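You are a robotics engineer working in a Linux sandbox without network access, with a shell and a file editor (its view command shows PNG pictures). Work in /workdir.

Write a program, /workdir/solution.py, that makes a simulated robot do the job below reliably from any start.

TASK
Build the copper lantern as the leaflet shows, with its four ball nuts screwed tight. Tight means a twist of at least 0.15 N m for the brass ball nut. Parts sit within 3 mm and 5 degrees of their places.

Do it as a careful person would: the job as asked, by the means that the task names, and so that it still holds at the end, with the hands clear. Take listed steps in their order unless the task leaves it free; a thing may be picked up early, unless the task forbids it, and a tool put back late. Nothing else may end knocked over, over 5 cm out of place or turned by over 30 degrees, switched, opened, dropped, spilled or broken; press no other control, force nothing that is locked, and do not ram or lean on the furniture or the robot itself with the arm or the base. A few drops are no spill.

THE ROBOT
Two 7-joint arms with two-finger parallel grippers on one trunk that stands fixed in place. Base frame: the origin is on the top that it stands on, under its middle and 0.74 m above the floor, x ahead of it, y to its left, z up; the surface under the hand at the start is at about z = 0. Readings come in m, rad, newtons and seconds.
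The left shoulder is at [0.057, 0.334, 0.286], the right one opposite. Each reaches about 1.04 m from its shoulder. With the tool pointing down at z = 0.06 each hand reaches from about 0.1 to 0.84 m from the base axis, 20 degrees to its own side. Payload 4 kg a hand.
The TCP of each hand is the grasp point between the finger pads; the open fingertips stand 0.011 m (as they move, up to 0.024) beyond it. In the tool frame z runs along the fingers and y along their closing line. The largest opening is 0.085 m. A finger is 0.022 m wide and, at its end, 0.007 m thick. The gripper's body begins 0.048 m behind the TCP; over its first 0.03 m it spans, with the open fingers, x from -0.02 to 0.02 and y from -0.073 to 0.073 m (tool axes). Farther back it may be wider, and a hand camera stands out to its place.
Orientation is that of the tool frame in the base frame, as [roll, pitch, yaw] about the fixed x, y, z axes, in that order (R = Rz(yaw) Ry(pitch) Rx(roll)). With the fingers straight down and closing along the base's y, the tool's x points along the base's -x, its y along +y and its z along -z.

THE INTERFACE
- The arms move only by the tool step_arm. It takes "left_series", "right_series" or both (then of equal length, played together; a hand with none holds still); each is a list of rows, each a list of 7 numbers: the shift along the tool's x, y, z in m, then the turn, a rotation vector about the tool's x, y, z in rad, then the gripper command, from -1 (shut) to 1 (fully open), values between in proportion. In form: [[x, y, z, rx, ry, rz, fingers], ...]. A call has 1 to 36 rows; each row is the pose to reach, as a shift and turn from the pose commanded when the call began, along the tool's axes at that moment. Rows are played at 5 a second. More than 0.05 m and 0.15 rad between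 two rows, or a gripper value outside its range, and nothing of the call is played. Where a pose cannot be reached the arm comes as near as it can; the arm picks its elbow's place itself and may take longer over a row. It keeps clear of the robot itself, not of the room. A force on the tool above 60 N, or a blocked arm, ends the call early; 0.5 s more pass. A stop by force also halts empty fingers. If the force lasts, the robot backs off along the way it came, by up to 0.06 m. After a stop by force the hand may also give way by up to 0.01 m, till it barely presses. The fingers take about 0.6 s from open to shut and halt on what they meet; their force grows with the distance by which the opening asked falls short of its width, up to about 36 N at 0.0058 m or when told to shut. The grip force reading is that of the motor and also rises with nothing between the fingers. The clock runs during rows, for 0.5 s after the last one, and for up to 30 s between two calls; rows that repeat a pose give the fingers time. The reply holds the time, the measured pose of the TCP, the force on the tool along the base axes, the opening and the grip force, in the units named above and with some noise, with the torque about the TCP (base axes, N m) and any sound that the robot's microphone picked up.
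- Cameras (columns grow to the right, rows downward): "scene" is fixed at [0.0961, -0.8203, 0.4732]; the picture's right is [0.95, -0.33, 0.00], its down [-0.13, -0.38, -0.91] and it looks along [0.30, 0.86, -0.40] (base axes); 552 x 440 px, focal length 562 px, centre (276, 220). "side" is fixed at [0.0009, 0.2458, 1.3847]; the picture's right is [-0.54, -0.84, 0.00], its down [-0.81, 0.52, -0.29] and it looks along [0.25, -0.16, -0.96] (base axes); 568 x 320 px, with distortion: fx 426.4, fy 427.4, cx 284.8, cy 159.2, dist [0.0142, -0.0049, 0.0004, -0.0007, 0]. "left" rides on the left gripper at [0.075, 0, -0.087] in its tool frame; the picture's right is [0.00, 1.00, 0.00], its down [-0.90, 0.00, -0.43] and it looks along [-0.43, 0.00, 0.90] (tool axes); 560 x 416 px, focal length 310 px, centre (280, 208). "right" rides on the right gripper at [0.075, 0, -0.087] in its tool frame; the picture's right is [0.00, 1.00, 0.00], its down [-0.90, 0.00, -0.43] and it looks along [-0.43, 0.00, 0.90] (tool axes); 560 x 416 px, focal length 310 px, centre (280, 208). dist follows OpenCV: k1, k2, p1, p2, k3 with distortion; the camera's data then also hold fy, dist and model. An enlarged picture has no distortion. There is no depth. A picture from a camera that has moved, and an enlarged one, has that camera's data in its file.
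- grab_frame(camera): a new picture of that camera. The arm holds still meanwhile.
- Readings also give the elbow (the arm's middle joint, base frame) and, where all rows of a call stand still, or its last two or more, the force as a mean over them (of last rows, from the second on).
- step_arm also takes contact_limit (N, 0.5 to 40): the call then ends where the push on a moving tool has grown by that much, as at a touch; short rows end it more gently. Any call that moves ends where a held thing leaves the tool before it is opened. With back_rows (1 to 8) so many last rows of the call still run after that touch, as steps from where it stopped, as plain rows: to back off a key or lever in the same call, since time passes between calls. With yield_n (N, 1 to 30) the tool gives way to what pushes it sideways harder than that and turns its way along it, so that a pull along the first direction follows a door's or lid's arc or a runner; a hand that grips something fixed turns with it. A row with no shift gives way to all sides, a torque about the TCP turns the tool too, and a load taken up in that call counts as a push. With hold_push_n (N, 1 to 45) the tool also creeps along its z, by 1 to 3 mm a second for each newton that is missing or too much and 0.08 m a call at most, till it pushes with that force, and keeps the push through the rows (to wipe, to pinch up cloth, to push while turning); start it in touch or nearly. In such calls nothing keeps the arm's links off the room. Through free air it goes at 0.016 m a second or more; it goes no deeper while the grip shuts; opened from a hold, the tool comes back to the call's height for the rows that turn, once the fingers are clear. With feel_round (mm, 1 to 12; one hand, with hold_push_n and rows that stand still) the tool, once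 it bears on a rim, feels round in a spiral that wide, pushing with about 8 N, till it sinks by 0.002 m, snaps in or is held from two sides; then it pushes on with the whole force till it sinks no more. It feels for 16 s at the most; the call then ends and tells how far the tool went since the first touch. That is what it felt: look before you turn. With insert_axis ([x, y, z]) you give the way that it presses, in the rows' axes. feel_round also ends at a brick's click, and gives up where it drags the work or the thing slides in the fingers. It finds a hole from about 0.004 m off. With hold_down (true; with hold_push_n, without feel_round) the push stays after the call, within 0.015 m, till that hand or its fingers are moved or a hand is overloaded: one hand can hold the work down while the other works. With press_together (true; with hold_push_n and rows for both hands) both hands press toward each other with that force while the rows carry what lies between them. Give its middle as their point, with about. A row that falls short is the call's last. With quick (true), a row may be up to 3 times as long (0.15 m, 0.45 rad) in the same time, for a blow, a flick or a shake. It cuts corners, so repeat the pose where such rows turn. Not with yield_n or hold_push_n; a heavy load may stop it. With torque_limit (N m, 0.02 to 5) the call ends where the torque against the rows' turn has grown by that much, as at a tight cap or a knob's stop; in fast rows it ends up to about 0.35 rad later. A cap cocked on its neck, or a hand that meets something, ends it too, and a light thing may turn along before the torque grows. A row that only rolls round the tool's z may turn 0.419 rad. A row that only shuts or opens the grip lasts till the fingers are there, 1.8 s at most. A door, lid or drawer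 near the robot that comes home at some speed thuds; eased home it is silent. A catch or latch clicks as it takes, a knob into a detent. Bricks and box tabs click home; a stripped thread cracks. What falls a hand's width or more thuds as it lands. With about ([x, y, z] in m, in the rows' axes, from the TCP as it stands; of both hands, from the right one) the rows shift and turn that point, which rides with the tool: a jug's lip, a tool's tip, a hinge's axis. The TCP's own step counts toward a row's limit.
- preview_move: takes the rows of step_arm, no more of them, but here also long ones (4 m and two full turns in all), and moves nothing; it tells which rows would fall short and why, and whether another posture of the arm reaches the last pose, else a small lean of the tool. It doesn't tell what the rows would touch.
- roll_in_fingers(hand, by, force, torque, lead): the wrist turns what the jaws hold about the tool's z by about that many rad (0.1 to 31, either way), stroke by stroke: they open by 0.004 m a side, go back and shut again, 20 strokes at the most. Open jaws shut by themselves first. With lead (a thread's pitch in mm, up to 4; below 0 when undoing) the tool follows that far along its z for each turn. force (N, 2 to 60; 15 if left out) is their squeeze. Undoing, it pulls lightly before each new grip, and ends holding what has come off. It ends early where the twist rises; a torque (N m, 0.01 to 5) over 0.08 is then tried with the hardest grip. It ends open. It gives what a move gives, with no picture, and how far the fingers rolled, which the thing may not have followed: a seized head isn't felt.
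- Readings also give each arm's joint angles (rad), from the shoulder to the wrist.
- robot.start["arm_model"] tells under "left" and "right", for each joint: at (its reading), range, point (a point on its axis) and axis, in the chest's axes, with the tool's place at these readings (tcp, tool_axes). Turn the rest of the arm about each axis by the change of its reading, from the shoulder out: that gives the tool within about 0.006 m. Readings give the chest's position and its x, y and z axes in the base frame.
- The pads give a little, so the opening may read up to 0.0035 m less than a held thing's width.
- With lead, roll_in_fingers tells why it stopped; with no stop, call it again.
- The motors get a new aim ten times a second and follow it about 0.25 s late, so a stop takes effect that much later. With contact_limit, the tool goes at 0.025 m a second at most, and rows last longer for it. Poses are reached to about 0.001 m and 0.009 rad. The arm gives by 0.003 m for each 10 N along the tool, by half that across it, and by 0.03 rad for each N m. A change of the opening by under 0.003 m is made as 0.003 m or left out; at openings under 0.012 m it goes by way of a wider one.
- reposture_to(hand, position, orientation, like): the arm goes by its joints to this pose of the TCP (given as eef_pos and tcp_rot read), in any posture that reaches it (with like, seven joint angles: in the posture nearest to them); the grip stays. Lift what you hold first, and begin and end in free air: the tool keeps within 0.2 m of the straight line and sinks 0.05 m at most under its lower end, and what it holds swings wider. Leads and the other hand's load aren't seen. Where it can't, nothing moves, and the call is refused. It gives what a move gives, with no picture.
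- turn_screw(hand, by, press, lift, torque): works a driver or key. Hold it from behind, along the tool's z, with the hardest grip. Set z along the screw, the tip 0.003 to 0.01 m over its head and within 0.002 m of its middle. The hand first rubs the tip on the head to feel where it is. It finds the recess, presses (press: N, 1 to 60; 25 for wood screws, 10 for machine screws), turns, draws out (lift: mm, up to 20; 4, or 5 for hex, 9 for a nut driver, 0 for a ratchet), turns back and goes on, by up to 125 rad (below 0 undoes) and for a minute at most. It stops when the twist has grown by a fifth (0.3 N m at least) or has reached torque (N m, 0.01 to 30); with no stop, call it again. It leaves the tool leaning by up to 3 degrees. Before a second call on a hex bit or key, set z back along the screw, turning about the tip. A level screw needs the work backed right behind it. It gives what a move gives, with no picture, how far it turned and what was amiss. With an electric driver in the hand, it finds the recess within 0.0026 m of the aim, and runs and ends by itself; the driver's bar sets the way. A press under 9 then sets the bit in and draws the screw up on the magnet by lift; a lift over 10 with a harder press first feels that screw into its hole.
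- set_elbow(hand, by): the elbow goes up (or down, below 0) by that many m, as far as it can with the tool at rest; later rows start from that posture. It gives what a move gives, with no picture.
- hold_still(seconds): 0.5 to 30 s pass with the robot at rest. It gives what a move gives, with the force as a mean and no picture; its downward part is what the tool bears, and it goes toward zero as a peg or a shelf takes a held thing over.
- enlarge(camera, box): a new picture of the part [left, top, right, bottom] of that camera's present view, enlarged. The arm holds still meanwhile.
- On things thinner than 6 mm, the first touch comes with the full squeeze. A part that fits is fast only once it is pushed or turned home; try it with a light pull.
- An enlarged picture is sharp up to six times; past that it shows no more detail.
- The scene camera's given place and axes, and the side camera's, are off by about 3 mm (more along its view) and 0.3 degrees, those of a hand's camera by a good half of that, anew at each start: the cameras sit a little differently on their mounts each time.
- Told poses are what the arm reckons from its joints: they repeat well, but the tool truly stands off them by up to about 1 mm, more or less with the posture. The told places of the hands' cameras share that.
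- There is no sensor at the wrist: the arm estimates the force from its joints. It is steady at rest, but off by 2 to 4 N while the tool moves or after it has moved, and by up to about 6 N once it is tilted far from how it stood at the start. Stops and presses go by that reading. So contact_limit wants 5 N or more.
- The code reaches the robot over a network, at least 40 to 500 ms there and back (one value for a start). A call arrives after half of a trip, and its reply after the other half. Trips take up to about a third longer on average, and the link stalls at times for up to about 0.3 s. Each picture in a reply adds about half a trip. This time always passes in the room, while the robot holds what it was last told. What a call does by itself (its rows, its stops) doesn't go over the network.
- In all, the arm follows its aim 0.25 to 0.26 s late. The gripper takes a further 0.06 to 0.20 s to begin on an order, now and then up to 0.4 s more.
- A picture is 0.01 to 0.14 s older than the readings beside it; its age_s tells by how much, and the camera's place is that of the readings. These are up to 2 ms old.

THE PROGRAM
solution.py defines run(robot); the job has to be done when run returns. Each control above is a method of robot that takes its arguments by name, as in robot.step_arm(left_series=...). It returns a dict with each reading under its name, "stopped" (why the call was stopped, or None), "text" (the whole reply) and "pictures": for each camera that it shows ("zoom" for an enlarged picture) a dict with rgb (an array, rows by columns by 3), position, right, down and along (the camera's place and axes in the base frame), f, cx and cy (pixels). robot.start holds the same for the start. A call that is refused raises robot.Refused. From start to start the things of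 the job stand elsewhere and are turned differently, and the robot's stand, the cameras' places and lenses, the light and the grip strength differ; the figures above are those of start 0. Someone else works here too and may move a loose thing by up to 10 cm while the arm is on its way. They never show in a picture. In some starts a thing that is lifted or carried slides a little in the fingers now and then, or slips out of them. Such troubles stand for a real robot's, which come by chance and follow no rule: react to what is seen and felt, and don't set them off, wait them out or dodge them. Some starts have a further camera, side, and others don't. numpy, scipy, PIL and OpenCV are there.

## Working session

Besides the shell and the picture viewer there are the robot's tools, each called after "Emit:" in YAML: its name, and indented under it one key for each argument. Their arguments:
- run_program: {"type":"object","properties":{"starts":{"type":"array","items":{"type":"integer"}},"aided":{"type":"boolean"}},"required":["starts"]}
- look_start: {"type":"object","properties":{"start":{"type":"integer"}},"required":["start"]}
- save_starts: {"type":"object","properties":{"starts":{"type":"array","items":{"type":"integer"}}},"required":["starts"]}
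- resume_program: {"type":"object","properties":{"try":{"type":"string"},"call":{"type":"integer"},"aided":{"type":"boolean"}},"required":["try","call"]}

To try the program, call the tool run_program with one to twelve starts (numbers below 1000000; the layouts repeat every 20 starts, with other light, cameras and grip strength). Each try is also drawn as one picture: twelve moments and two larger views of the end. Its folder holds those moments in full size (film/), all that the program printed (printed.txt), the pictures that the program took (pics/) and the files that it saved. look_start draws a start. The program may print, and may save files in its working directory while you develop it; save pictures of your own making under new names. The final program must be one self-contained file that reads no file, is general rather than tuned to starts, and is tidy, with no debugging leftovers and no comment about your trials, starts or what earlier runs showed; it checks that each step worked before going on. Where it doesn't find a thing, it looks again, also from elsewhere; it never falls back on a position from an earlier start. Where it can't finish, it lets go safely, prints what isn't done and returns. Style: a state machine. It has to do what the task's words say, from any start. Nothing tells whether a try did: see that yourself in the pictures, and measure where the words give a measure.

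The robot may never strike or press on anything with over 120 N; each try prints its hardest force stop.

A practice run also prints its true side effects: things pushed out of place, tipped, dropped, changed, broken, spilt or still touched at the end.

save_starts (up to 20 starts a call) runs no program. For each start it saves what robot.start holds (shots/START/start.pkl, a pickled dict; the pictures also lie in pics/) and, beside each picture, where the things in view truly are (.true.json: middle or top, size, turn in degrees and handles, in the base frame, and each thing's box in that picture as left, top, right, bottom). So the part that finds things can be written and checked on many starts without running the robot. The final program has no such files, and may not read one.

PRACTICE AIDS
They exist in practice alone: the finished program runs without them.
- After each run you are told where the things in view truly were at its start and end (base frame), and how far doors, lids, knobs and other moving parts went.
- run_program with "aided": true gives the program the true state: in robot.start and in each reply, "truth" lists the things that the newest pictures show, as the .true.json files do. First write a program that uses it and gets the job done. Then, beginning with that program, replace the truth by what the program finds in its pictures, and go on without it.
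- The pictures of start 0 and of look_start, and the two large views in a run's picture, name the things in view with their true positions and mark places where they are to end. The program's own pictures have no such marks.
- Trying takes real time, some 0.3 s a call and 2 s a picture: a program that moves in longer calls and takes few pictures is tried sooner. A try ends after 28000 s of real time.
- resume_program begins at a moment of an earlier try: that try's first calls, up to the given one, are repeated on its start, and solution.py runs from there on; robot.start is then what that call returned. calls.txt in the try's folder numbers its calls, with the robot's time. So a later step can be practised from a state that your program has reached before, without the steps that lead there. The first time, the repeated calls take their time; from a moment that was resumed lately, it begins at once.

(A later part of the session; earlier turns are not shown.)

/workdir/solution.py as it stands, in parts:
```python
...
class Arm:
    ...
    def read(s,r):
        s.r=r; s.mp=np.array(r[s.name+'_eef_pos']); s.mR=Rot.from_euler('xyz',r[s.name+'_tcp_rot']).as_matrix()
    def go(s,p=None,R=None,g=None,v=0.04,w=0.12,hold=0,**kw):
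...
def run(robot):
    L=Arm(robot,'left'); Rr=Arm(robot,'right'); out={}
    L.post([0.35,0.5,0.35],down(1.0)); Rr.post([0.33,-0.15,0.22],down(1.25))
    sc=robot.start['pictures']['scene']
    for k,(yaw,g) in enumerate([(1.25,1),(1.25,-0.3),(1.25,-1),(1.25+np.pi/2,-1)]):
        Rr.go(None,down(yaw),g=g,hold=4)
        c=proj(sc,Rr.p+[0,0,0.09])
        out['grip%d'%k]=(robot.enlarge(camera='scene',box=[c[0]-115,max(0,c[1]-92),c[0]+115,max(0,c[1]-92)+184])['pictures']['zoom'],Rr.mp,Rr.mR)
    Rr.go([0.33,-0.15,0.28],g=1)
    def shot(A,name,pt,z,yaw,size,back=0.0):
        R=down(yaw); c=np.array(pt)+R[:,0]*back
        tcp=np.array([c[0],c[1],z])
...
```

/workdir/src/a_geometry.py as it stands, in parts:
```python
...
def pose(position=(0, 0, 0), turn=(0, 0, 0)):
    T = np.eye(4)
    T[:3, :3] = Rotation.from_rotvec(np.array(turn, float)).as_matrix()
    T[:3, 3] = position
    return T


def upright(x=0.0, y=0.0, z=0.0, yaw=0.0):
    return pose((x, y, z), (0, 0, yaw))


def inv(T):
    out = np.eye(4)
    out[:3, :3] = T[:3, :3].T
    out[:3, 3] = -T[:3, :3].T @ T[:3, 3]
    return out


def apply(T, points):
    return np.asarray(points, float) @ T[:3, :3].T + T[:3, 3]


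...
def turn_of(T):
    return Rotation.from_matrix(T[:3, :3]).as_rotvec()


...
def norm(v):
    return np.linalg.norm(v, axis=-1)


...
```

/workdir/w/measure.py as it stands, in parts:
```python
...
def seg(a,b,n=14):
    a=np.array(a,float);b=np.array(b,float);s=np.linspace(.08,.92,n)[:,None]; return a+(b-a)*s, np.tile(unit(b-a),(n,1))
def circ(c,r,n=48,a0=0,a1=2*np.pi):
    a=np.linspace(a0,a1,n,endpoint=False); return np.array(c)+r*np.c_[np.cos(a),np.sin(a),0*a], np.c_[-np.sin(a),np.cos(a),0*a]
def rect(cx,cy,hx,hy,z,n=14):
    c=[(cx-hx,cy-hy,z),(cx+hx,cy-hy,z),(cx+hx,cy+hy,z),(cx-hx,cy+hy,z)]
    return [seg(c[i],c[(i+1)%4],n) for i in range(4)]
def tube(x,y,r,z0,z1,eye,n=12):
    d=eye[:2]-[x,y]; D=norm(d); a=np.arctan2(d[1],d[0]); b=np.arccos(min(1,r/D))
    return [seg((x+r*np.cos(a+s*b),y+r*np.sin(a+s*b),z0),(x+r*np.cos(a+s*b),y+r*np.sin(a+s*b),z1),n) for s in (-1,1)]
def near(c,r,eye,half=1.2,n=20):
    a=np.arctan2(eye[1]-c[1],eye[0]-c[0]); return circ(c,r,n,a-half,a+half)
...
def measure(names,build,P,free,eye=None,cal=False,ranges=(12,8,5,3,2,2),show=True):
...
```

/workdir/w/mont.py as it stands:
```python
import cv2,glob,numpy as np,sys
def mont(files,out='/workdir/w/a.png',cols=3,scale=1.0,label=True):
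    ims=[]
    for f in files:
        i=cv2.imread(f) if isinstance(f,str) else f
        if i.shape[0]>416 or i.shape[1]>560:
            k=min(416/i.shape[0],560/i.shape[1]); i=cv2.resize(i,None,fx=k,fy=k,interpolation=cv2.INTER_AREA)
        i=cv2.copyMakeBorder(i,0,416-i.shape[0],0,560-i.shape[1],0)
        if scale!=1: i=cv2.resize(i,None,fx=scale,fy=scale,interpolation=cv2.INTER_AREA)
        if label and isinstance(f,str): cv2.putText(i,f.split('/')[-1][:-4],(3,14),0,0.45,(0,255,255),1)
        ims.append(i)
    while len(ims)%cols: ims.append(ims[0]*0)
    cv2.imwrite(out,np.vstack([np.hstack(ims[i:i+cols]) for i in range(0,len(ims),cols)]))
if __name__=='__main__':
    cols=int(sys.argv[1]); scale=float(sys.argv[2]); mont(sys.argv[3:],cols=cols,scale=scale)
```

View /workdir/w/a.png

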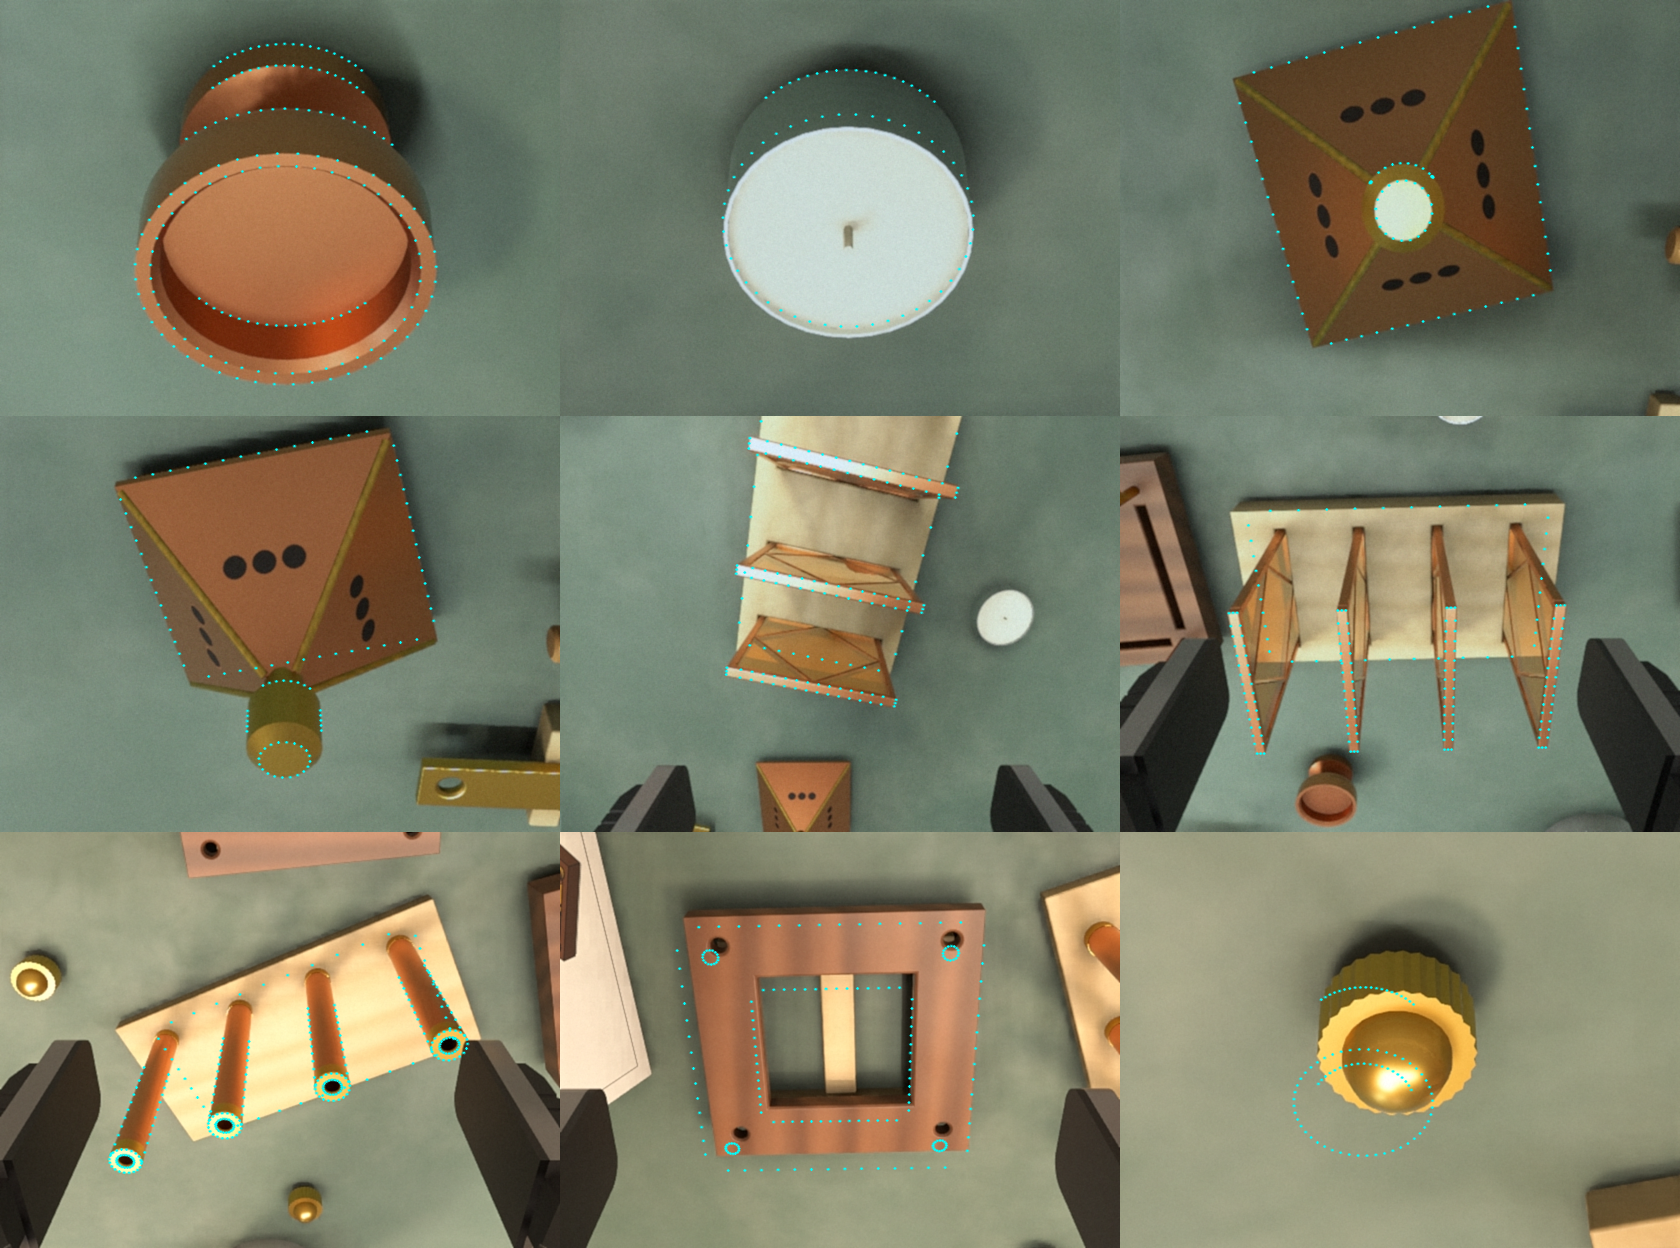

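```bash
cd /workdir; cat > w/m2.py <<'E'
from measure import *
eye=np.load('/workdir/w/eyeR.npy'); outs=[]; RG=(24,16,12,8,5,3,2,2)
def tea(Q,e): return [circ((0,0,Q['h']),Q['ro']),near((0,0,0),Q['ro'],e,.8)]
P=dict(x=454,y=-170,z=0,yaw=0,h=16,ro=19)
_,o=measure(['tea0','tea1'],tea,P,[k for k in P if k not in('yaw',)],eye,ranges=RG); outs+=o[1:]
def roof(Q,e):
    L=rect(0,0,39,39,Q['h'])+[circ((0,0,Q['t']),Q['rt'],20)]+tube(0,0,Q['rk'],61,68,e,5)+[near((0,0,Q['kb']),Q['rk'],e,.8,8),near((0,0,Q['kt']),Q['rk'],e,.8,8)]
    for s in(-1,1):
        for t in (-1,1): L+=[seg((39*s,39*t,Q['h']),(0,0,Q['ap']))]
    return L
P=dict(x=362,y=-366,z=0,yaw=17,h=5,t=73,rt=6,rk=9,kb=57,kt=70,ap=50)
_,o=measure(['roof0','roof1'],roof,P,[k for k in P if k not in('z',)],eye); outs+=o[1:]
def panes(Q,e):
    L=rect(Q['ox'],Q['oy'],Q['bx'],Q['by'],Q['bz'],10)
    for k in (-1.5,-.5,.5,1.5): L+=rect(0,k*48,Q['hx'],Q['hy'],116)[::2]+rect(0,k*48,Q['hx'],Q['hy'],116,3)[1::2]
    return L
P=dict(x=329,y=-143.5,z=0,yaw=5,hx=42,hy=2.5,ox=0,oy=0,bx=55,by=100,bz=18)
_,o=measure(['pane0','pane1'],panes,P,[k for k in P if k not in('',)],eye); outs+=o[1:]
eL=np.zeros(6)
def posts(Q,e):
    L=rect(Q['ox'],Q['oy'],Q['bx'],Q['by'],10,10)
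    for k in (-1.5,-.5,.5,1.5): L+=[circ((0,k*52,110),Q['ro'],20),circ((0,k*52,110),Q['ri'],20)]+tube(0,k*52,Q['r'],20,100,e)
    return L
P=dict(x=337,y=282,z=0,yaw=16,ro=7.5,ri=4.2,r=7,ox=-37,oy=0,bx=50,by=100)
_,o=measure(['post0','post1'],posts,P,[k for k in P],eL,ranges=RG[1:]); outs+=o[1:]
def frame(Q,e):
    L=rect(0,0,66,66,22)+rect(0,0,Q['w'],Q['w'],22)
    for s in (-1,1):
        for t in (-1,1): L+=[circ((Q['a']*s,Q['a']*t,22),Q['r'],16)]
    return L
P=dict(x=483,y=249,z=0,yaw=-2,w=37,r=5,a=52)
_,o=measure(['frame0','frame1'],frame,P,[k for k in P],eL); outs+=o[1:]
def nut(Q,e): return [circ((0,0,Q['h']),Q['ro']),near((0,0,0),Q['ro'],e,.8),near((0,0,Q['h']),Q['rd'],e,1.2)]
P=dict(x=369,y=425,z=0,yaw=0,h=14,ro=12.7,rd=9)
_,o=measure(['nut0','nut1'],nut,P,[k for k in P if k not in('yaw',)],eL,ranges=RG); outs+=o[1:]
mont(outs)
E
cd w; time python3 m2.py
```

```text
{'x': 453.13, 'y': -170.33, 'z': 1.28, 'h': 17.92, 'ro': 19.03} rms 0.126
{'x': 362.47, 'y': -366.0, 'yaw': 16.77, 'h': 9.01, 't': 74.93, 'rt': 5.96, 'rk': 8.92, 'kb': 57.28, 'kt': 71.96, 'ap': 56.66} rms 0.254
{'x': 328.25, 'y': -143.49, 'z': -1.49, 'yaw': 4.74, 'hx': 41.83, 'hy': 2.13, 'ox': -0.09, 'oy': -0.33, 'bx': 55.33, 'by': 100.36, 'bz': 19.77} rms 0.186
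{'x': 336.03, 'y': 283.56, 'z': 0.03, 'yaw': 16.32, 'ro': 4.03, 'ri': 4.03, 'r': 7.28, 'ox': -31.95, 'oy': -0.05, 'bx': 51.78, 'by': 104.62} rms 0.114
{'x': 483.22, 'y': 250.66, 'z': -1.8, 'yaw': -2.42, 'w': 37.24, 'r': 3.73, 'a': 52.01} rms 0.221
{'x': 366.81, 'y': 425.07, 'z': 0.26, 'h': 14.96, 'ro': 12.79, 'rd': 12.77} rms 0.406
real	0m5.447s
user	0m6.924s
sys	0m0.064s
```

View /workdir/w/a.png

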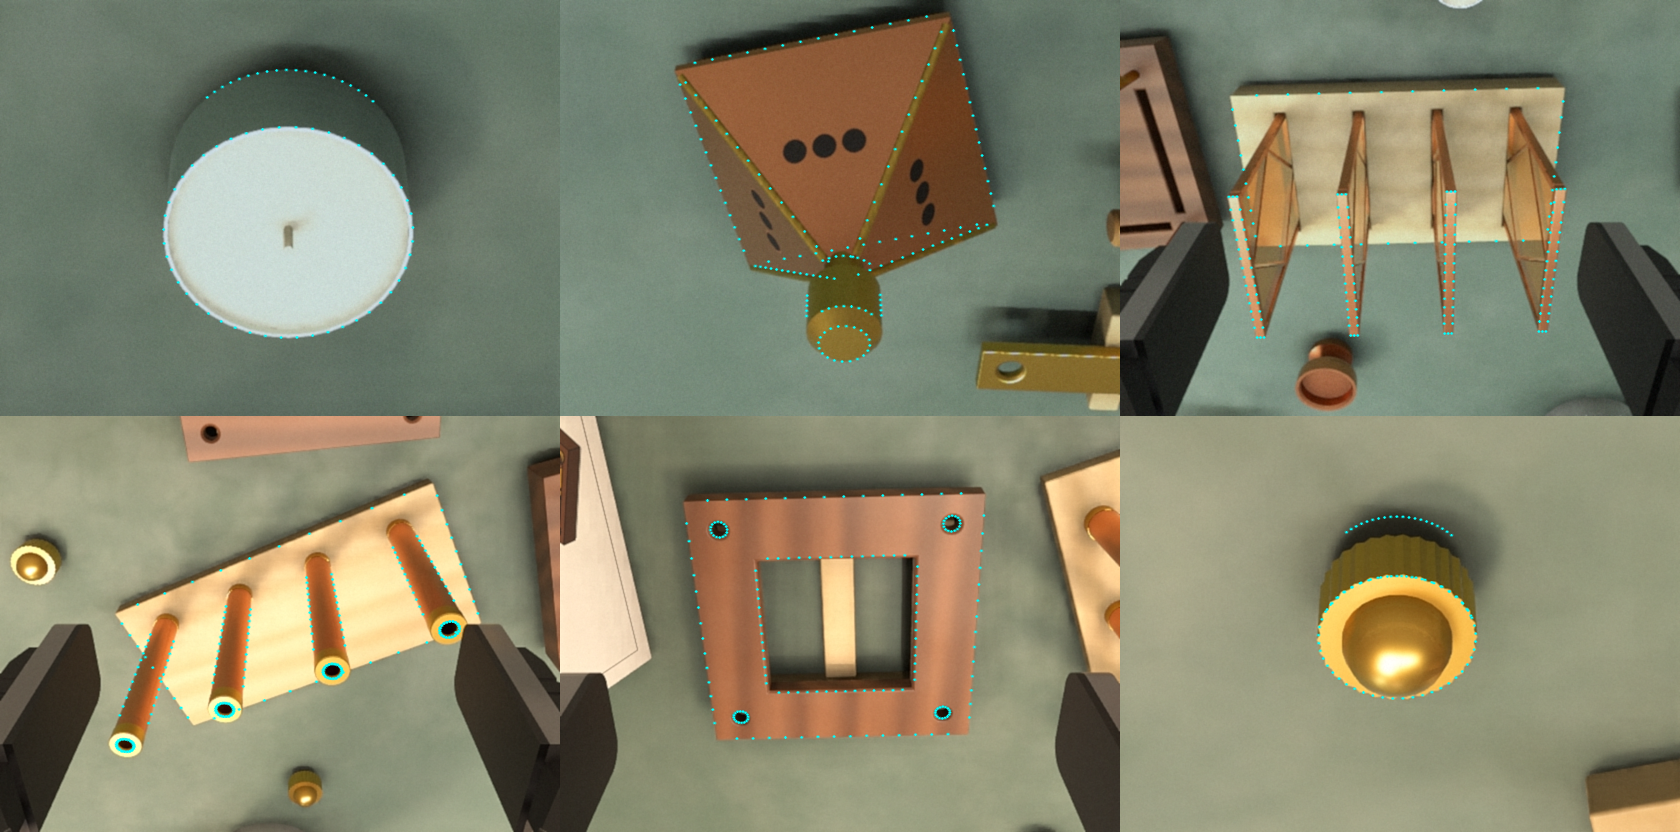

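```bash
cd /workdir; cat > w/survey_prog.py <<'E'
import pickle, time
def tool_pose(position, yaw, lean=0.0):
    return pose(position, (0, 0, yaw)) @ pose(turn=(0, np.pi + lean, 0))
class Arm:
    def __init__(s,robot,side):
        s.robot=robot; s.side=side; s.sh=np.array([.057,.334 if side=='left' else -.334]); s.read(robot.start); s.aim=s.at.copy(); s.g=1.
    def read(s,r):
        s.r=r; s.at=pose(r[s.side+'_eef_pos'],Rotation.from_euler('xyz',r[s.side+'_tcp_rot']).as_rotvec())
    def play(s,path,**kw):
        while path:
            rows=[]; I=inv(s.aim)
            for T in path[:36]:
                D=I@T; rv=turn_of(D)
                if norm(rv)>3.0: break
                rows.append([*map(float,D[:3,3]),*map(float,rv),s.g])
            r=s.robot.step_arm(**{s.side+'_series':rows},**kw); s.read(r); s.aim=path[len(rows)-1]; path=path[len(rows):]
            if r['stopped'] or norm(s.at[:3,3]-s.aim[:3,3])>.003: print('SHORT',s.side,r['stopped'],s.aim[:3,3],s.at[:3,3],r['text'][-300:]); s.aim=s.at.copy(); return r
        return r
    def polar(s,T):
        d=T[:2,3]-s.sh; az=np.arctan2(d[1],d[0]); return np.array([norm(d),az,T[2,3],(np.arctan2(-T[0,1],T[1,1])-az)%(2*np.pi)])
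    def travel(s,T):
        a,b=s.polar(s.aim),s.polar(T); d=b-a
        n=int(np.ceil(max(norm([d[0],d[1]*max(a[0],b[0]),d[2]])/.045,abs(d[1]+d[3])/.14,1)))
        P=[a+d*k/n for k in range(1,n+1)]
        return s.play([tool_pose([s.sh[0]+r*np.cos(az),s.sh[1]+r*np.sin(az),z],az+ph) for r,az,z,ph in P])
def run(robot):
    L,R=Arm(robot,'left'),Arm(robot,'right'); out=[]
    for A in (L,R): A.travel(tool_pose([*A.at[:2,3],.38],0))
    print('phi',L.polar(L.aim),R.polar(R.aim),robot.start['left_joint angles'],robot.start['right_joint angles'])
    def post(A,T):
        sg=1 if A.side=='left' else -1; r,az,z,ph=A.polar(T); dz=z+.31-.286; D=np.hypot(r,dz)
        q4=np.arccos((D*D-.4208**2-.3143**2)/(2*.4208*.3143)); q2=np.arctan2(r,dz)-np.arctan2(.3143*np.sin(q4),.4208+.3143*np.cos(q4))
        q=[-sg*az,q2,0,q4,0,np.pi-q2-q4,sg*(np.pi-ph)]
        r=robot.reposture_to(hand=A.side,position=T[:3,3].tolist(),orientation=Rotation.from_matrix(T[:3,:3]).as_euler('xyz').tolist(),like=[float(x) for x in q]); A.read(r); A.aim=T
        print(np.round(q,2),r[A.side+'_joint angles'],r['clock'])
    order=[(L,1),(R,-1)] if L.at[1,3]+R.at[1,3]>0 else [(R,-1),(L,1)]
    for A,sg in order: post(A,tool_pose([.33,sg*.55,.38],sg*(np.pi/2+.2)))
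    for A,sg,ys in ((L,1,[.39,.22,.05,-.12]),(R,-1,[.56,.39,.22,.05,-.12])):
        for k,y in enumerate(ys):
            A.travel(tool_pose([(.42,.25)[(k+(sg>0))%2],sg*(y+.075),.38],sg*np.pi/2))
            out.append((A.side,robot.grab_frame(camera=A.side)['pictures'][A.side],A.at))
        if sg>0: A.travel(tool_pose([.33,sg*.55,.38],sg*(np.pi/2+.2)))
    pickle.dump(out,open('survey.pkl','wb'))
    print('end',time.strftime('%H:%M:%S'))
E
cat src/a_geometry.py w/survey_prog.py > solution.py
```

```text
(no output)
```

Emit:
run_program:
  starts: [1,3,11,14]

```text
start 1: the program ran to its end; ended at 53 s after 23 calls; force stops 0; side effects: none; picture: runs/006_start1/film.png
truly, at the start (base frame, m): lantern base middle [0.155, -0.127, 0.073], turned 122.0 degrees; copper candle holder middle [0.456, -0.067, 0.018], turned -139.0 degrees; white tea light middle [0.386, -0.597, 0.01], turned -180.0 degrees; copper post middle [0.35, 0.145, 0.06], turned -87.0 degrees; amber pane middle [0.271, -0.29, 0.061], turned 17.0 degrees; copper post middle [0.353, 0.093, 0.06], turned -87.0 degrees; amber pane middle [0.284, -0.336, 0.061], turned 17.0 degrees; copper post middle [0.356, 0.041, 0.06], turned -87.0 degrees; amber pane middle [0.298, -0.382, 0.061], turned 17.0 degrees; copper post middle [0.359, -0.011, 0.06], turned -87.0 degrees; amber pane middle [0.312, -0.428, 0.061], turned 17.0 degrees; walnut top frame middle [0.483, 0.074, 0.017], turned -104.0 degrees; copper pyramid roof middle [0.462, -0.422, 0.037], turned 152.0 degrees; brass ball nut middle [0.319, -0.189, 0.012], turned -15.0 degrees; brass ball nut middle [0.14, 0.189, 0.012], turned -176.0 degrees; brass ball nut middle [0.201, 0.216, 0.012], turned 40.0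 degrees
truly, at the end (base frame, m): lantern base middle [0.155, -0.127, 0.073], turned 122.0 degrees; copper candle holder middle [0.456, -0.067, 0.018], turned -139.0 degrees; white tea light middle [0.386, -0.597, 0.01], turned -180.0 degrees; copper post middle [0.35, 0.145, 0.06], turned -87.0 degrees; amber pane middle [0.271, -0.29, 0.061], turned 17.0 degrees; copper post middle [0.353, 0.093, 0.06], turned -87.0 degrees; amber pane middle [0.284, -0.336, 0.061], turned 17.0 degrees; copper post middle [0.356, 0.041, 0.06], turned -87.0 degrees; amber pane middle [0.298, -0.382, 0.061], turned 17.0 degrees; copper post middle [0.359, -0.011, 0.06], turned -87.0 degrees; amber pane middle [0.312, -0.428, 0.061], turned 17.0 degrees; walnut top frame middle [0.483, 0.074, 0.017], turned -104.0 degrees; copper pyramid roof middle [0.462, -0.422, 0.037], turned 152.0 degrees; brass ball nut middle [0.319, -0.189, 0.012], turned -15.0 degrees; brass ball nut middle [0.14, 0.189, 0.012], turned -176.0 degrees; brass ball nut middle [0.201, 0.216, 0.012], turned 40.0 degrees
phi [ 0.47203602 -0.57472333  0.38        0.57472333] [ 0.48297641 -0.31906608  0.38        0.31906608] [0.353, 0.398, -0.344, 1.248, 0.131, 1.517, 2.463] [0.185, 0.529, 0.846, 1.442, -0.398, 1.349, -2.461]
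[-0.67  0.08  0.    1.54  0.    1.52  2.04] [-0.593, 0.082, 0.106, 1.539, -0.01, 1.524, 2.066] 16.6
[-0.67  0.08  0.    1.54  0.    1.52  2.04] [-0.559, 0.079, 0.145, 1.541, -0.012, 1.524, 2.077] 20.3
end 16:08:53

start 3: the program ran to its end; ended at 48 s after 23 calls; force stops 0; side effects: none; picture: runs/006_start3/film.png
truly, at the start (base frame, m): lantern base middle [0.262, -0.222, 0.073], turned -91.0 degrees; copper candle holder middle [0.423, -0.663, 0.018], turned -8.0 degrees; white tea light middle [0.539, -0.62, 0.01], turned -50.0 degrees; copper post middle [0.294, 0.055, 0.06], turned -97.0 degrees; amber pane middle [0.248, -0.354, 0.061], turned 7.0 degrees; copper post middle [0.287, 0.003, 0.06], turned -97.0 degrees; amber pane middle [0.253, -0.401, 0.061], turned 7.0 degrees; copper post middle [0.281, -0.049, 0.06], turned -97.0 degrees; amber pane middle [0.259, -0.449, 0.061], turned 7.0 degrees; copper post middle [0.274, -0.1, 0.06], turned -97.0 degrees; amber pane middle [0.264, -0.496, 0.061], turned 7.0 degrees; walnut top frame middle [0.41, -0.003, 0.017], turned -96.0 degrees; copper pyramid roof middle [0.428, -0.519, 0.037], turned 157.0 degrees; brass ball nut middle [0.097, -0.254, 0.012], turned 146.0 degrees; brass ball nut middle [0.202, -0.093, 0.022], turned -89.0 degrees; brass ball nut middle [0.155, -0.248, 0.012], turned -90.0 degrees
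truly, at the end (base frame, m): lantern base middle [0.262, -0.222, 0.073], turned -91.0 degrees; copper candle holder middle [0.423, -0.663, 0.018], turned -8.0 degrees; white tea light middle [0.539, -0.62, 0.01], turned -50.0 degrees; copper post middle [0.294, 0.055, 0.06], turned -97.0 degrees; amber pane middle [0.248, -0.354, 0.061], turned 7.0 degrees; copper post middle [0.287, 0.003, 0.06], turned -97.0 degrees; amber pane middle [0.253, -0.401, 0.061], turned 7.0 degrees; copper post middle [0.281, -0.049, 0.06], turned -97.0 degrees; amber pane middle [0.259, -0.449, 0.061], turned 7.0 degrees; copper post middle [0.274, -0.1, 0.06], turned -97.0 degrees; amber pane middle [0.264, -0.496, 0.061], turned 7.0 degrees; walnut top frame middle [0.41, -0.003, 0.017], turned -96.0 degrees; copper pyramid roof middle [0.428, -0.519, 0.037], turned 157.0 degrees; brass ball nut middle [0.097, -0.254, 0.012], turned 146.0 degrees; brass ball nut middle [0.202, -0.093, 0.022], turned -89.0 degrees; brass ball nut middle [0.155, -0.248, 0.012], turned -90.0 degrees
phi [ 0.61113783 -0.65462812  0.38        0.65462812] [ 0.46970384 -0.639456    0.38        0.639456  ] [0.616, 0.775, -0.098, 0.73, 0.068, 1.641, 2.459] [-0.463, 0.417, 0.288, 1.466, -0.122, 1.274, -2.382]
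[-0.67  0.08  0.    1.54  0.    1.52  2.04] [-0.719, 0.082, -0.033, 1.538, 0.0, 1.52, 2.053] 16.1
[-0.67  0.08  0.    1.54  0.    1.52  2.04] [-0.639, 0.075, 0.058, 1.546, -0.007, 1.517, 2.068] 20.2
end 16:08:51

start 11: the program ran to its end; ended at 54 s after 23 calls; force stops 0; side effects: none; picture: runs/006_start11/film.png
truly, at the start (base frame, m): lantern base middle [0.197, 0.046, 0.073], turned 128.0 degrees; copper candle holder middle [0.274, -0.139, 0.018], turned -112.0 degrees; white tea light middle [0.318, -0.247, 0.01], turned 103.0 degrees; copper post middle [0.351, 0.398, 0.06], turned -94.0 degrees; amber pane middle [0.469, -0.01, 0.061], turned -3.0 degrees; copper post middle [0.347, 0.346, 0.06], turned -94.0 degrees; amber pane middle [0.467, -0.058, 0.061], turned -3.0 degrees; copper post middle [0.343, 0.294, 0.06], turned -94.0 degrees; amber pane middle [0.464, -0.106, 0.061], turned -3.0 degrees; copper post middle [0.339, 0.242, 0.06], turned -94.0 degrees; amber pane middle [0.462, -0.153, 0.061], turned -3.0 degrees; walnut top frame middle [0.471, 0.267, 0.017], turned -93.0 degrees; copper pyramid roof middle [0.448, -0.347, 0.037], turned -102.0 degrees; brass ball nut middle [0.589, 0.338, 0.012], turned 17.0 degrees; brass ball nut middle [0.19, 0.461, 0.012], turned -153.0 degrees; brass ball nut middle [0.38, 0.125, 0.012], turned -5.0 degrees
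truly, at the end (base frame, m): lantern base middle [0.197, 0.046, 0.073], turned 128.0 degrees; copper candle holder middle [0.274, -0.139, 0.018], turned -112.0 degrees; white tea light middle [0.318, -0.247, 0.01], turned 103.0 degrees; copper post middle [0.351, 0.398, 0.06], turned -94.0 degrees; amber pane middle [0.469, -0.01, 0.061], turned -3.0 degrees; copper post middle [0.347, 0.346, 0.06], turned -94.0 degrees; amber pane middle [0.467, -0.058, 0.061], turned -3.0 degrees; copper post middle [0.343, 0.294, 0.06], turned -94.0 degrees; amber pane middle [0.464, -0.106, 0.061], turned -3.0 degrees; copper post middle [0.339, 0.242, 0.06], turned -94.0 degrees; amber pane middle [0.462, -0.153, 0.061], turned -3.0 degrees; walnut top frame middle [0.471, 0.267, 0.017], turned -93.0 degrees; copper pyramid roof middle [0.448, -0.347, 0.037], turned -102.0 degrees; brass ball nut middle [0.589, 0.338, 0.012], turned 17.0 degrees; brass ball nut middle [0.19, 0.461, 0.012], turned -153.0 degrees; brass ball nut middle [0.38, 0.125, 0.012], turned -5.0 degrees
phi [0.42872062 0.1300545  0.38       6.1531308 ] [0.45431095 0.5333981  0.38       5.74978721] [0.609, 0.452, 1.126, 1.604, -0.415, 1.349, -2.571] [0.182, 0.415, -0.51, 1.503, 0.204, 1.276, 2.423]
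[-0.67  0.08  0.    1.54  0.    1.52  2.04] [-0.583, 0.079, 0.115, 1.541, -0.009, 1.524, 2.065] 17.6
[-0.67  0.08  0.    1.54  0.    1.52  2.04] [-0.63, 0.079, 0.07, 1.543, -0.01, 1.52, 2.072] 20.9
end 16:08:54

start 14: the program ran to its end; ended at 52 s after 23 calls; force stops 0; side effects: none; picture: runs/006_start14/film.png
truly, at the start (base frame, m): lantern base middle [0.195, -0.168, 0.073], turned -78.0 degrees; copper candle holder middle [0.014, -0.209, 0.018], turned -90.0 degrees; white tea light middle [0.099, -0.456, 0.01], turned 131.0 degrees; copper post middle [0.256, 0.167, 0.06], turned -93.0 degrees; amber pane middle [0.232, -0.296, 0.061], turned 2.0 degrees; copper post middle [0.253, 0.115, 0.06], turned -93.0 degrees; amber pane middle [0.233, -0.344, 0.061], turned 2.0 degrees; copper post middle [0.251, 0.064, 0.06], turned -93.0 degrees; amber pane middle [0.235, -0.392, 0.061], turned 2.0 degrees; copper post middle [0.248, 0.012, 0.06], turned -93.0 degrees; amber pane middle [0.237, -0.44, 0.061], turned 2.0 degrees; walnut top frame middle [0.363, 0.055, 0.017], turned -91.0 degrees; copper pyramid roof middle [0.351, -0.252, 0.037], turned 176.0 degrees; brass ball nut middle [0.123, 0.16, 0.012], turned 22.0 degrees; brass ball nut middle [0.353, -0.103, 0.012], turned -168.0 degrees; brass ball nut middle [0.203, 0.019, 0.022], turned 35.0 degrees
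truly, at the end (base frame, m): lantern base middle [0.195, -0.168, 0.073], turned -78.0 degrees; copper candle holder middle [0.014, -0.209, 0.018], turned -90.0 degrees; copper post middle [0.256, 0.167, 0.06], turned -93.0 degrees; amber pane middle [0.232, -0.296, 0.061], turned 2.0 degrees; copper post middle [0.253, 0.115, 0.06], turned -93.0 degrees; amber pane middle [0.233, -0.344, 0.061], turned 2.0 degrees; copper post middle [0.251, 0.064, 0.06], turned -93.0 degrees; amber pane middle [0.235, -0.392, 0.061], turned 2.0 degrees; copper post middle [0.248, 0.012, 0.06], turned -93.0 degrees; amber pane middle [0.237, -0.44, 0.061], turned 2.0 degrees; walnut top frame middle [0.363, 0.055, 0.017], turned -91.0 degrees; copper pyramid roof middle [0.351, -0.252, 0.037], turned 176.0 degrees; brass ball nut middle [0.123, 0.16, 0.012], turned 22.0 degrees; brass ball nut middle [0.353, -0.103, 0.012], turned -168.0 degrees; brass ball nut middle [0.203, 0.019, 0.022], turned 35.0 degrees; brass ball nut middle [0.049, -0.108, 0.012], turned -7.0 degrees
phi [ 0.47170534 -0.82753375  0.38        0.82753375] [ 0.42801067 -0.4946851   0.38        0.4946851 ] [0.738, 0.424, -0.127, 1.494, 0.056, 1.229, 2.267] [-0.07, 0.36, 0.611, 1.649, -0.218, 1.201, -2.414]
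[-0.67  0.08  0.    1.54  0.    1.52  2.04] [-0.559, 0.079, 0.143, 1.543, -0.012, 1.52, 2.072] 16.7
[-0.67  0.08  0.    1.54  0.    1.52  2.04] [-0.565, 0.079, 0.14, 1.543, -0.014, 1.52, 2.077] 21.3
end 16:08:52
```

```bash
cd /workdir; ls runs; d=$(ls -d runs/*start14 | tail -1); python3 w/mont.py 3 1 $(ls $d/pics/*.png | tail -n 9)
```

```text
002_start1
003_start0
004_start0
005_start0
006_start1
006_start11
006_start14
006_start3
```

View /workdir/w/a.png

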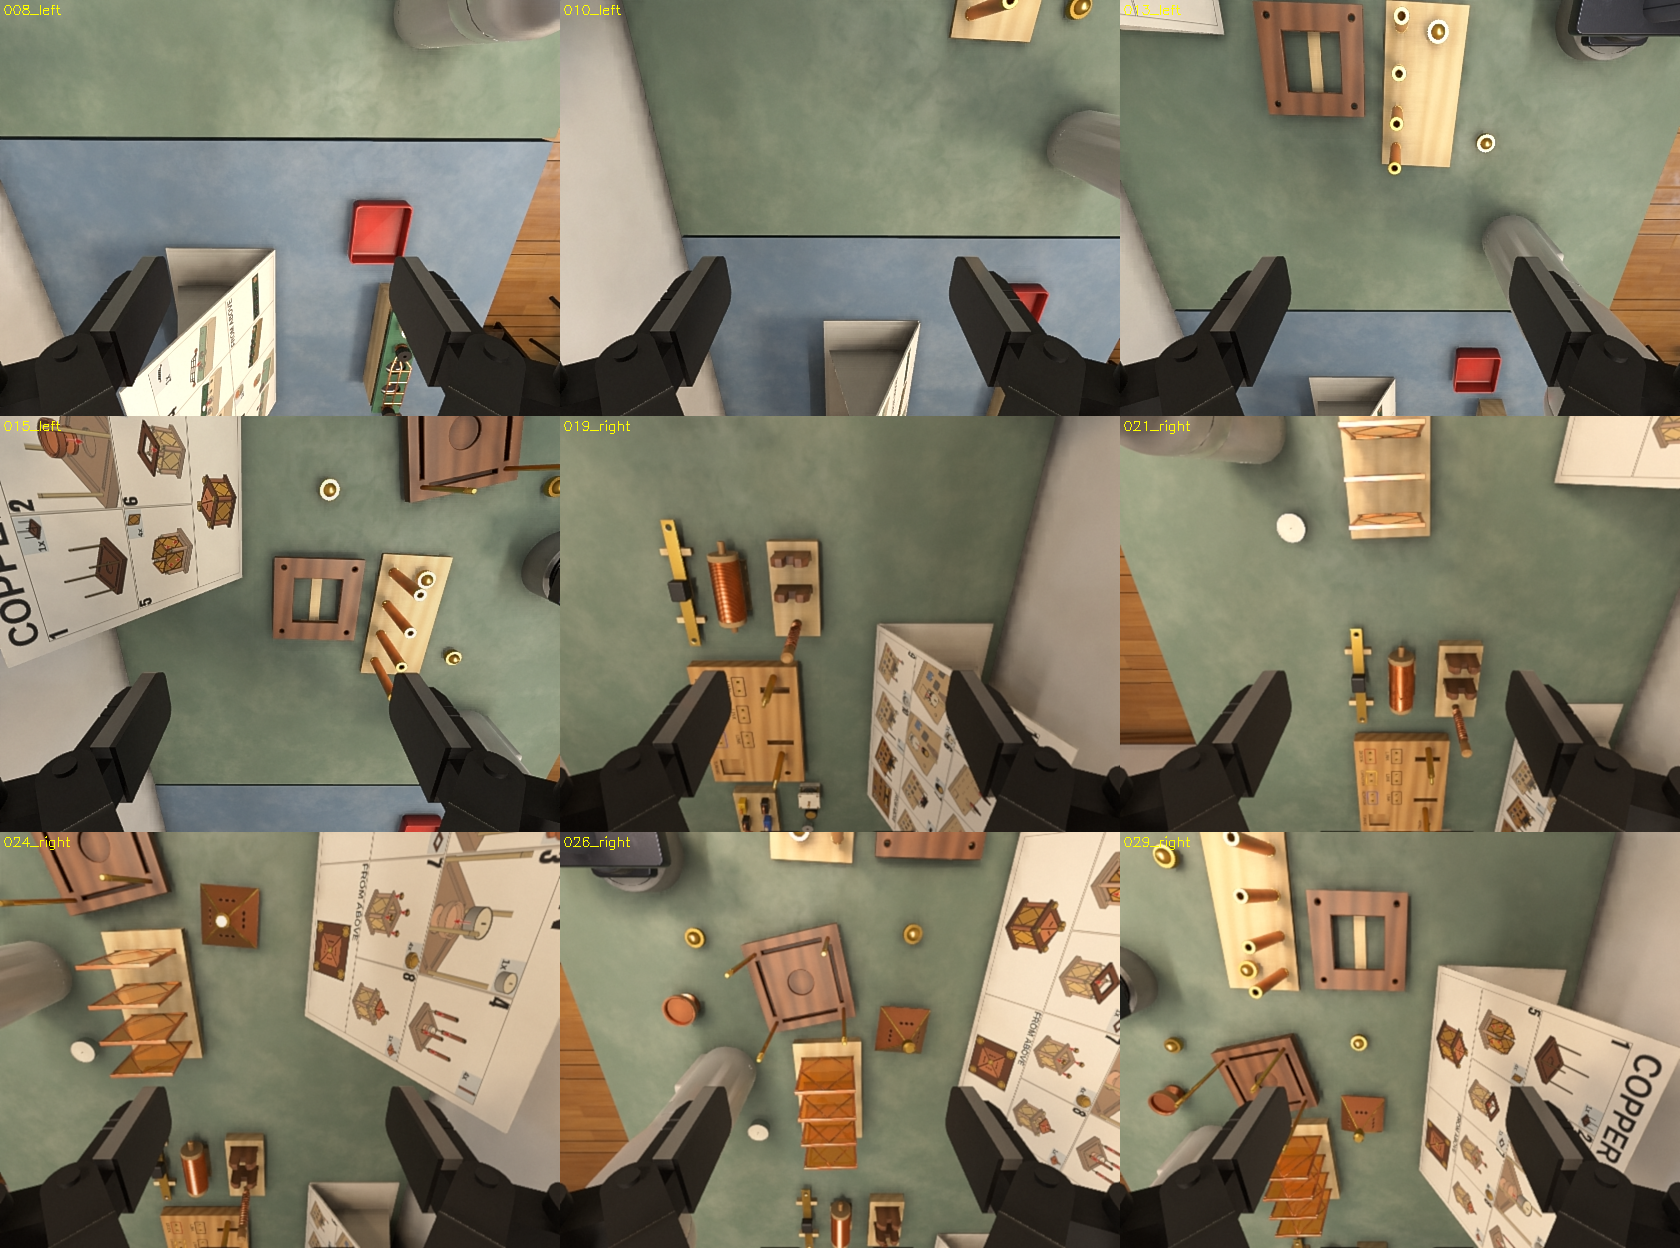

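```bash
cd /workdir; cat > w/col.py <<'E'
import sys,pickle,glob,json; sys.path.insert(0,'/workdir/src')
from a_geometry import *
def truth(s):
    th={}
    for f in glob.glob(f'/workdir/shots/{s%20}/pics/*.true.json'):
        for t in json.load(open(f))['things']: th[(t['name'],tuple(t['centre']))]=t
    return list(th.values())
if __name__=='__main__':
  for s in (1,3,11,14):
    V=pickle.load(open(f'/workdir/runs/006_start{s}/survey.pkl','rb')); acc={}; tabs=[]
    for side,p,at in V:
        im=np.log(cv2.GaussianBlur(p['rgb'].astype('f4'),(0,0),1)+4); ch=np.dstack([im[...,0]-im[...,1],im[...,2]-im[...,1],im[...,1]])
        m=(ch[...,0]<0.03)&(ch[...,1]<0.0)&(ch[...,2]>4); tab=np.median(ch[m],0); tabs.append(np.round(tab,2).tolist())
        acc.setdefault('table',[]).extend((ch[m]-tab)[::500])
        for t in truth(s):
            c=np.array(t['centre']); n=t['name']; y=np.radians(t['yaw']); R=upright(c[0],c[1],0,y)
            pts={'lantern base':[(.033,0,.025),(0,0,.02),(-.033,0,.025)],'copper candle holder':[(0,0,.03),(.008,0,.03)],'white tea light':[(.008,0,.019)],'walnut top frame':[(0,.05,.022),(.05,0,.022)],'copper pyramid roof':[(.03,0,.015),(-.03,0,.015),(0,.03,.015),(0,-.03,.015)],'brass ball nut':[(.004,0,c[2]+.008),(-.004,0,c[2]+.008)],'copper post':[(0,0,.06)],'amber pane':[(0,0,.09)]}[n]
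            L=[(n,q) for q in pts]+([('pine',(0,-.04,.01))] if 'post' in n else [])
            for n,q in L:
                d=apply(R,q)-p['position']; u=int(p['cx']+p['f']*(d@p['right'])/(d@p['along'])); v=int(p['cy']+p['f']*(d@p['down'])/(d@p['along']))
                if 0<u<560 and 0<v<250 and d@p['along']>0: acc.setdefault(n,[]).append(ch[v,u]-tab)
    print(s,tabs[1:4],tabs[5:8])
    for n,a in acc.items(): print('  %-22s'%n,*[np.round(np.percentile(np.array(a)[:,k],[10,50,90]),2) for k in range(3)])
E
python3 w/col.py
python3 - <<'E'
import sys; sys.path.insert(0,'/workdir/src')
from a_geometry import *
import pickle
out=[]
for s in (10,12,17):
    p=pickle.load(open(f'/workdir/shots/{s}/start.pkl','rb'))['pictures']['scene']; im=cv2.resize(p['rgb'][...,::-1],None,fx=2,fy=2)
    def pr(P):
        d=np.array(P)-p['position']; return (int(2*(p['cx']+p['f']*(d@p['right'])/(d@p['along']))),int(2*(p['cy']+p['f']*(d@p['down'])/(d@p['along']))))
    for z in np.arange(0,.7,.1):
        for x in (-.15,-.1,-.05,0,.05): cv2.circle(im,pr((x,0,z)),3,(0,255,255) if x==0 else (255,255,0),-1)
    c=pr((0,0,0)); x0=int(np.clip(c[0]-220,0,1104-440)); out.append(im[:700,x0:x0+440])
cv2.imwrite('/workdir/w/a.png',np.hstack(out))
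E
```

```text
1 [[-0.07000000029802322, -0.1899999976158142, 4.760000228881836], [-0.05999999865889549, -0.18000000715255737, 4.889999866485596], [-0.05999999865889549, -0.18000000715255737, 4.809999942779541]] [[-0.05999999865889549, -0.17000000178813934, 4.840000152587891], [-0.05999999865889549, -0.17000000178813934, 4.760000228881836], [-0.05999999865889549, -0.17000000178813934, 4.840000152587891]]
  table                  [-0.02 -0.    0.02] [-0.02 -0.    0.02] [-0.2   0.    0.15]
  brass ball nut         [0.15 0.26 0.37] [-0.81 -0.48 -0.15] [-0.3   0.12  0.56]
  copper post            [0.34 0.57 0.64] [-0.56 -0.46 -0.23] [-0.68 -0.24 -0.  ]
  pine                   [0.19 0.24 0.25] [-0.18 -0.16 -0.13] [0.23 0.41 0.53]
  walnut top frame       [0.42 0.44 0.47] [-0.18 -0.14 -0.12] [-0.4  -0.26 -0.18]
  lantern base           [0.35 0.42 0.47] [-0.2  -0.13 -0.06] [-0.2  -0.13  0.06]
  copper candle holder   [0.47 0.52 0.61] [-0.3  -0.27 -0.25] [-0.22  0.11  0.23]
  white tea light        [0.1  0.12 0.13] [0.05 0.06 0.07] [0.6  0.65 0.7 ]
  amber pane             [0.31 0.4  0.51] [-0.62 -0.31 -0.16] [-0.18  0.18  0.31]
  copper pyramid roof    [0.39 0.52 0.6 ] [-0.49 -0.29 -0.23] [-0.65 -0.49 -0.3 ]
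3 [[-0.029999999329447746, -0.20000000298023224, 4.829999923706055], [-0.029999999329447746, -0.20000000298023224, 4.829999923706055], [-0.029999999329447746, -0.20000000298023224, 4.760000228881836]] [[-0.029999999329447746, -0.1899999976158142, 4.800000190734863], [-0.019999999552965164, -0.1899999976158142, 4.820000171661377], [-0.019999999552965164, -0.1899999976158142, 4.869999885559082]]
  table                  [-0.02 -0.    0.02] [-0.01 -0.    0.02] [-0.2   0.    0.17]
  copper post            [0.09 0.55 0.66] [-0.56 -0.41 -0.25] [-0.51 -0.37  0.51]
  pine                   [0.18 0.19 0.22] [-0.25 -0.14 -0.12] [0.35 0.52 0.56]
  walnut top frame       [0.41 0.44 0.46] [-0.17 -0.13 -0.1 ] [-0.23 -0.17 -0.07]
  brass ball nut         [0.15 0.23 0.39] [-0.97 -0.41 -0.14] [-0.43  0.05  0.47]
  copper candle holder   [0.34 0.51 0.63] [-0.32 -0.24 -0.14] [-0.48 -0.03  0.46]
  white tea light        [0.11 0.12 0.13] [0.02 0.03 0.05] [0.59 0.59 0.6 ]
  copper pyramid roof    [0.49 0.56 0.61] [-0.49 -0.38 -0.31] [-0.66 -0.53 -0.33]
  amber pane             [0.22 0.48 0.54] [-0.62 -0.44 -0.09] [-0.18 -0.04  0.4 ]
  lantern base           [0.34 0.36 0.38] [-0.08 -0.06 -0.05] [-0.13 -0.04  0.08]
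11 [[-0.07000000029802322, -0.1899999976158142, 4.860000133514404], [-0.07000000029802322, -0.1899999976158142, 4.769999980926514], [-0.07000000029802322, -0.18000000715255737, 4.900000095367432]] [[-0.10999999940395355, -0.18000000715255737, 4.889999866485596], [-0.10000000149011612, -0.18000000715255737, 4.840000152587891], [-0.10999999940395355, -0.18000000715255737, 4.840000152587891]]
  table                  [-0.02  0.    0.05] [-0.02 -0.    0.03] [-0.23  0.    0.14]
  copper post            [0.5  0.58 0.67] [-0.56 -0.44 -0.38] [-0.43 -0.32 -0.13]
  pine                   [0.23 0.25 0.27] [-0.21 -0.18 -0.14] [0.05 0.38 0.49]
  brass ball nut         [0.24 0.3  0.35] [-0.79 -0.64 -0.49] [-0.17 -0.04  0.16]
  walnut top frame       [0.43 0.46 0.47] [-0.17 -0.14 -0.1 ] [-0.33 -0.25 -0.17]
  lantern base           [0.34 0.37 0.4 ] [-0.13 -0.08 -0.02] [-0.11  0.    0.06]
  copper candle holder   [0.13 0.26 0.53] [-0.29 -0.1  -0.09] [0.01 0.49 0.59]
  amber pane             [0.42 0.48 0.58] [-0.71 -0.31 -0.25] [-0.3 -0.1  0.1]
  copper pyramid roof    [0.42 0.49 0.64] [-0.42 -0.32 -0.19] [-0.6  -0.43 -0.25]
  white tea light        [0.08 0.09 0.11] [0.06 0.09 0.11] [0.64 0.67 0.7 ]
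14 [[-0.05999999865889549, -0.18000000715255737, 4.909999847412109], [-0.05999999865889549, -0.18000000715255737, 4.920000076293945], [-0.05999999865889549, -0.18000000715255737, 4.849999904632568]] [[-0.029999999329447746, -0.2199999988079071, 4.880000114440918], [-0.029999999329447746, -0.2199999988079071, 4.829999923706055], [-0.019999999552965164, -0.2199999988079071, 4.900000095367432]]
  table                  [-0.02 -0.    0.02] [-0.02  0.    0.02] [-0.21 -0.    0.18]
  copper post            [0.19 0.62 0.74] [-0.67 -0.52 -0.27] [-0.67 -0.5   0.37]
  pine                   [0.09 0.21 0.33] [-0.44 -0.15 -0.01] [-0.1   0.45  0.58]
  brass ball nut         [0.17 0.25 0.4 ] [-0.8  -0.44 -0.27] [-0.19  0.07  0.4 ]
  walnut top frame       [0.36 0.41 0.45] [-0.16 -0.1  -0.07] [-0.3  -0.15  0.02]
  lantern base           [0.34 0.37 0.45] [-0.23 -0.1  -0.05] [-0.12 -0.07  0.07]
  white tea light        [0.08 0.09 0.11] [0.06 0.07 0.08] [0.54 0.59 0.63]
  amber pane             [0.24 0.4  0.57] [-0.83 -0.37 -0.08] [-0.31  0.16  0.4 ]
  copper pyramid roof    [0.43 0.57 0.63] [-0.44 -0.38 -0.27] [-0.62 -0.58 -0.44]
  copper candle holder   [0.56 0.56 0.56] [-0.3 -0.3 -0.3] [-0.08 -0.06 -0.04]
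```

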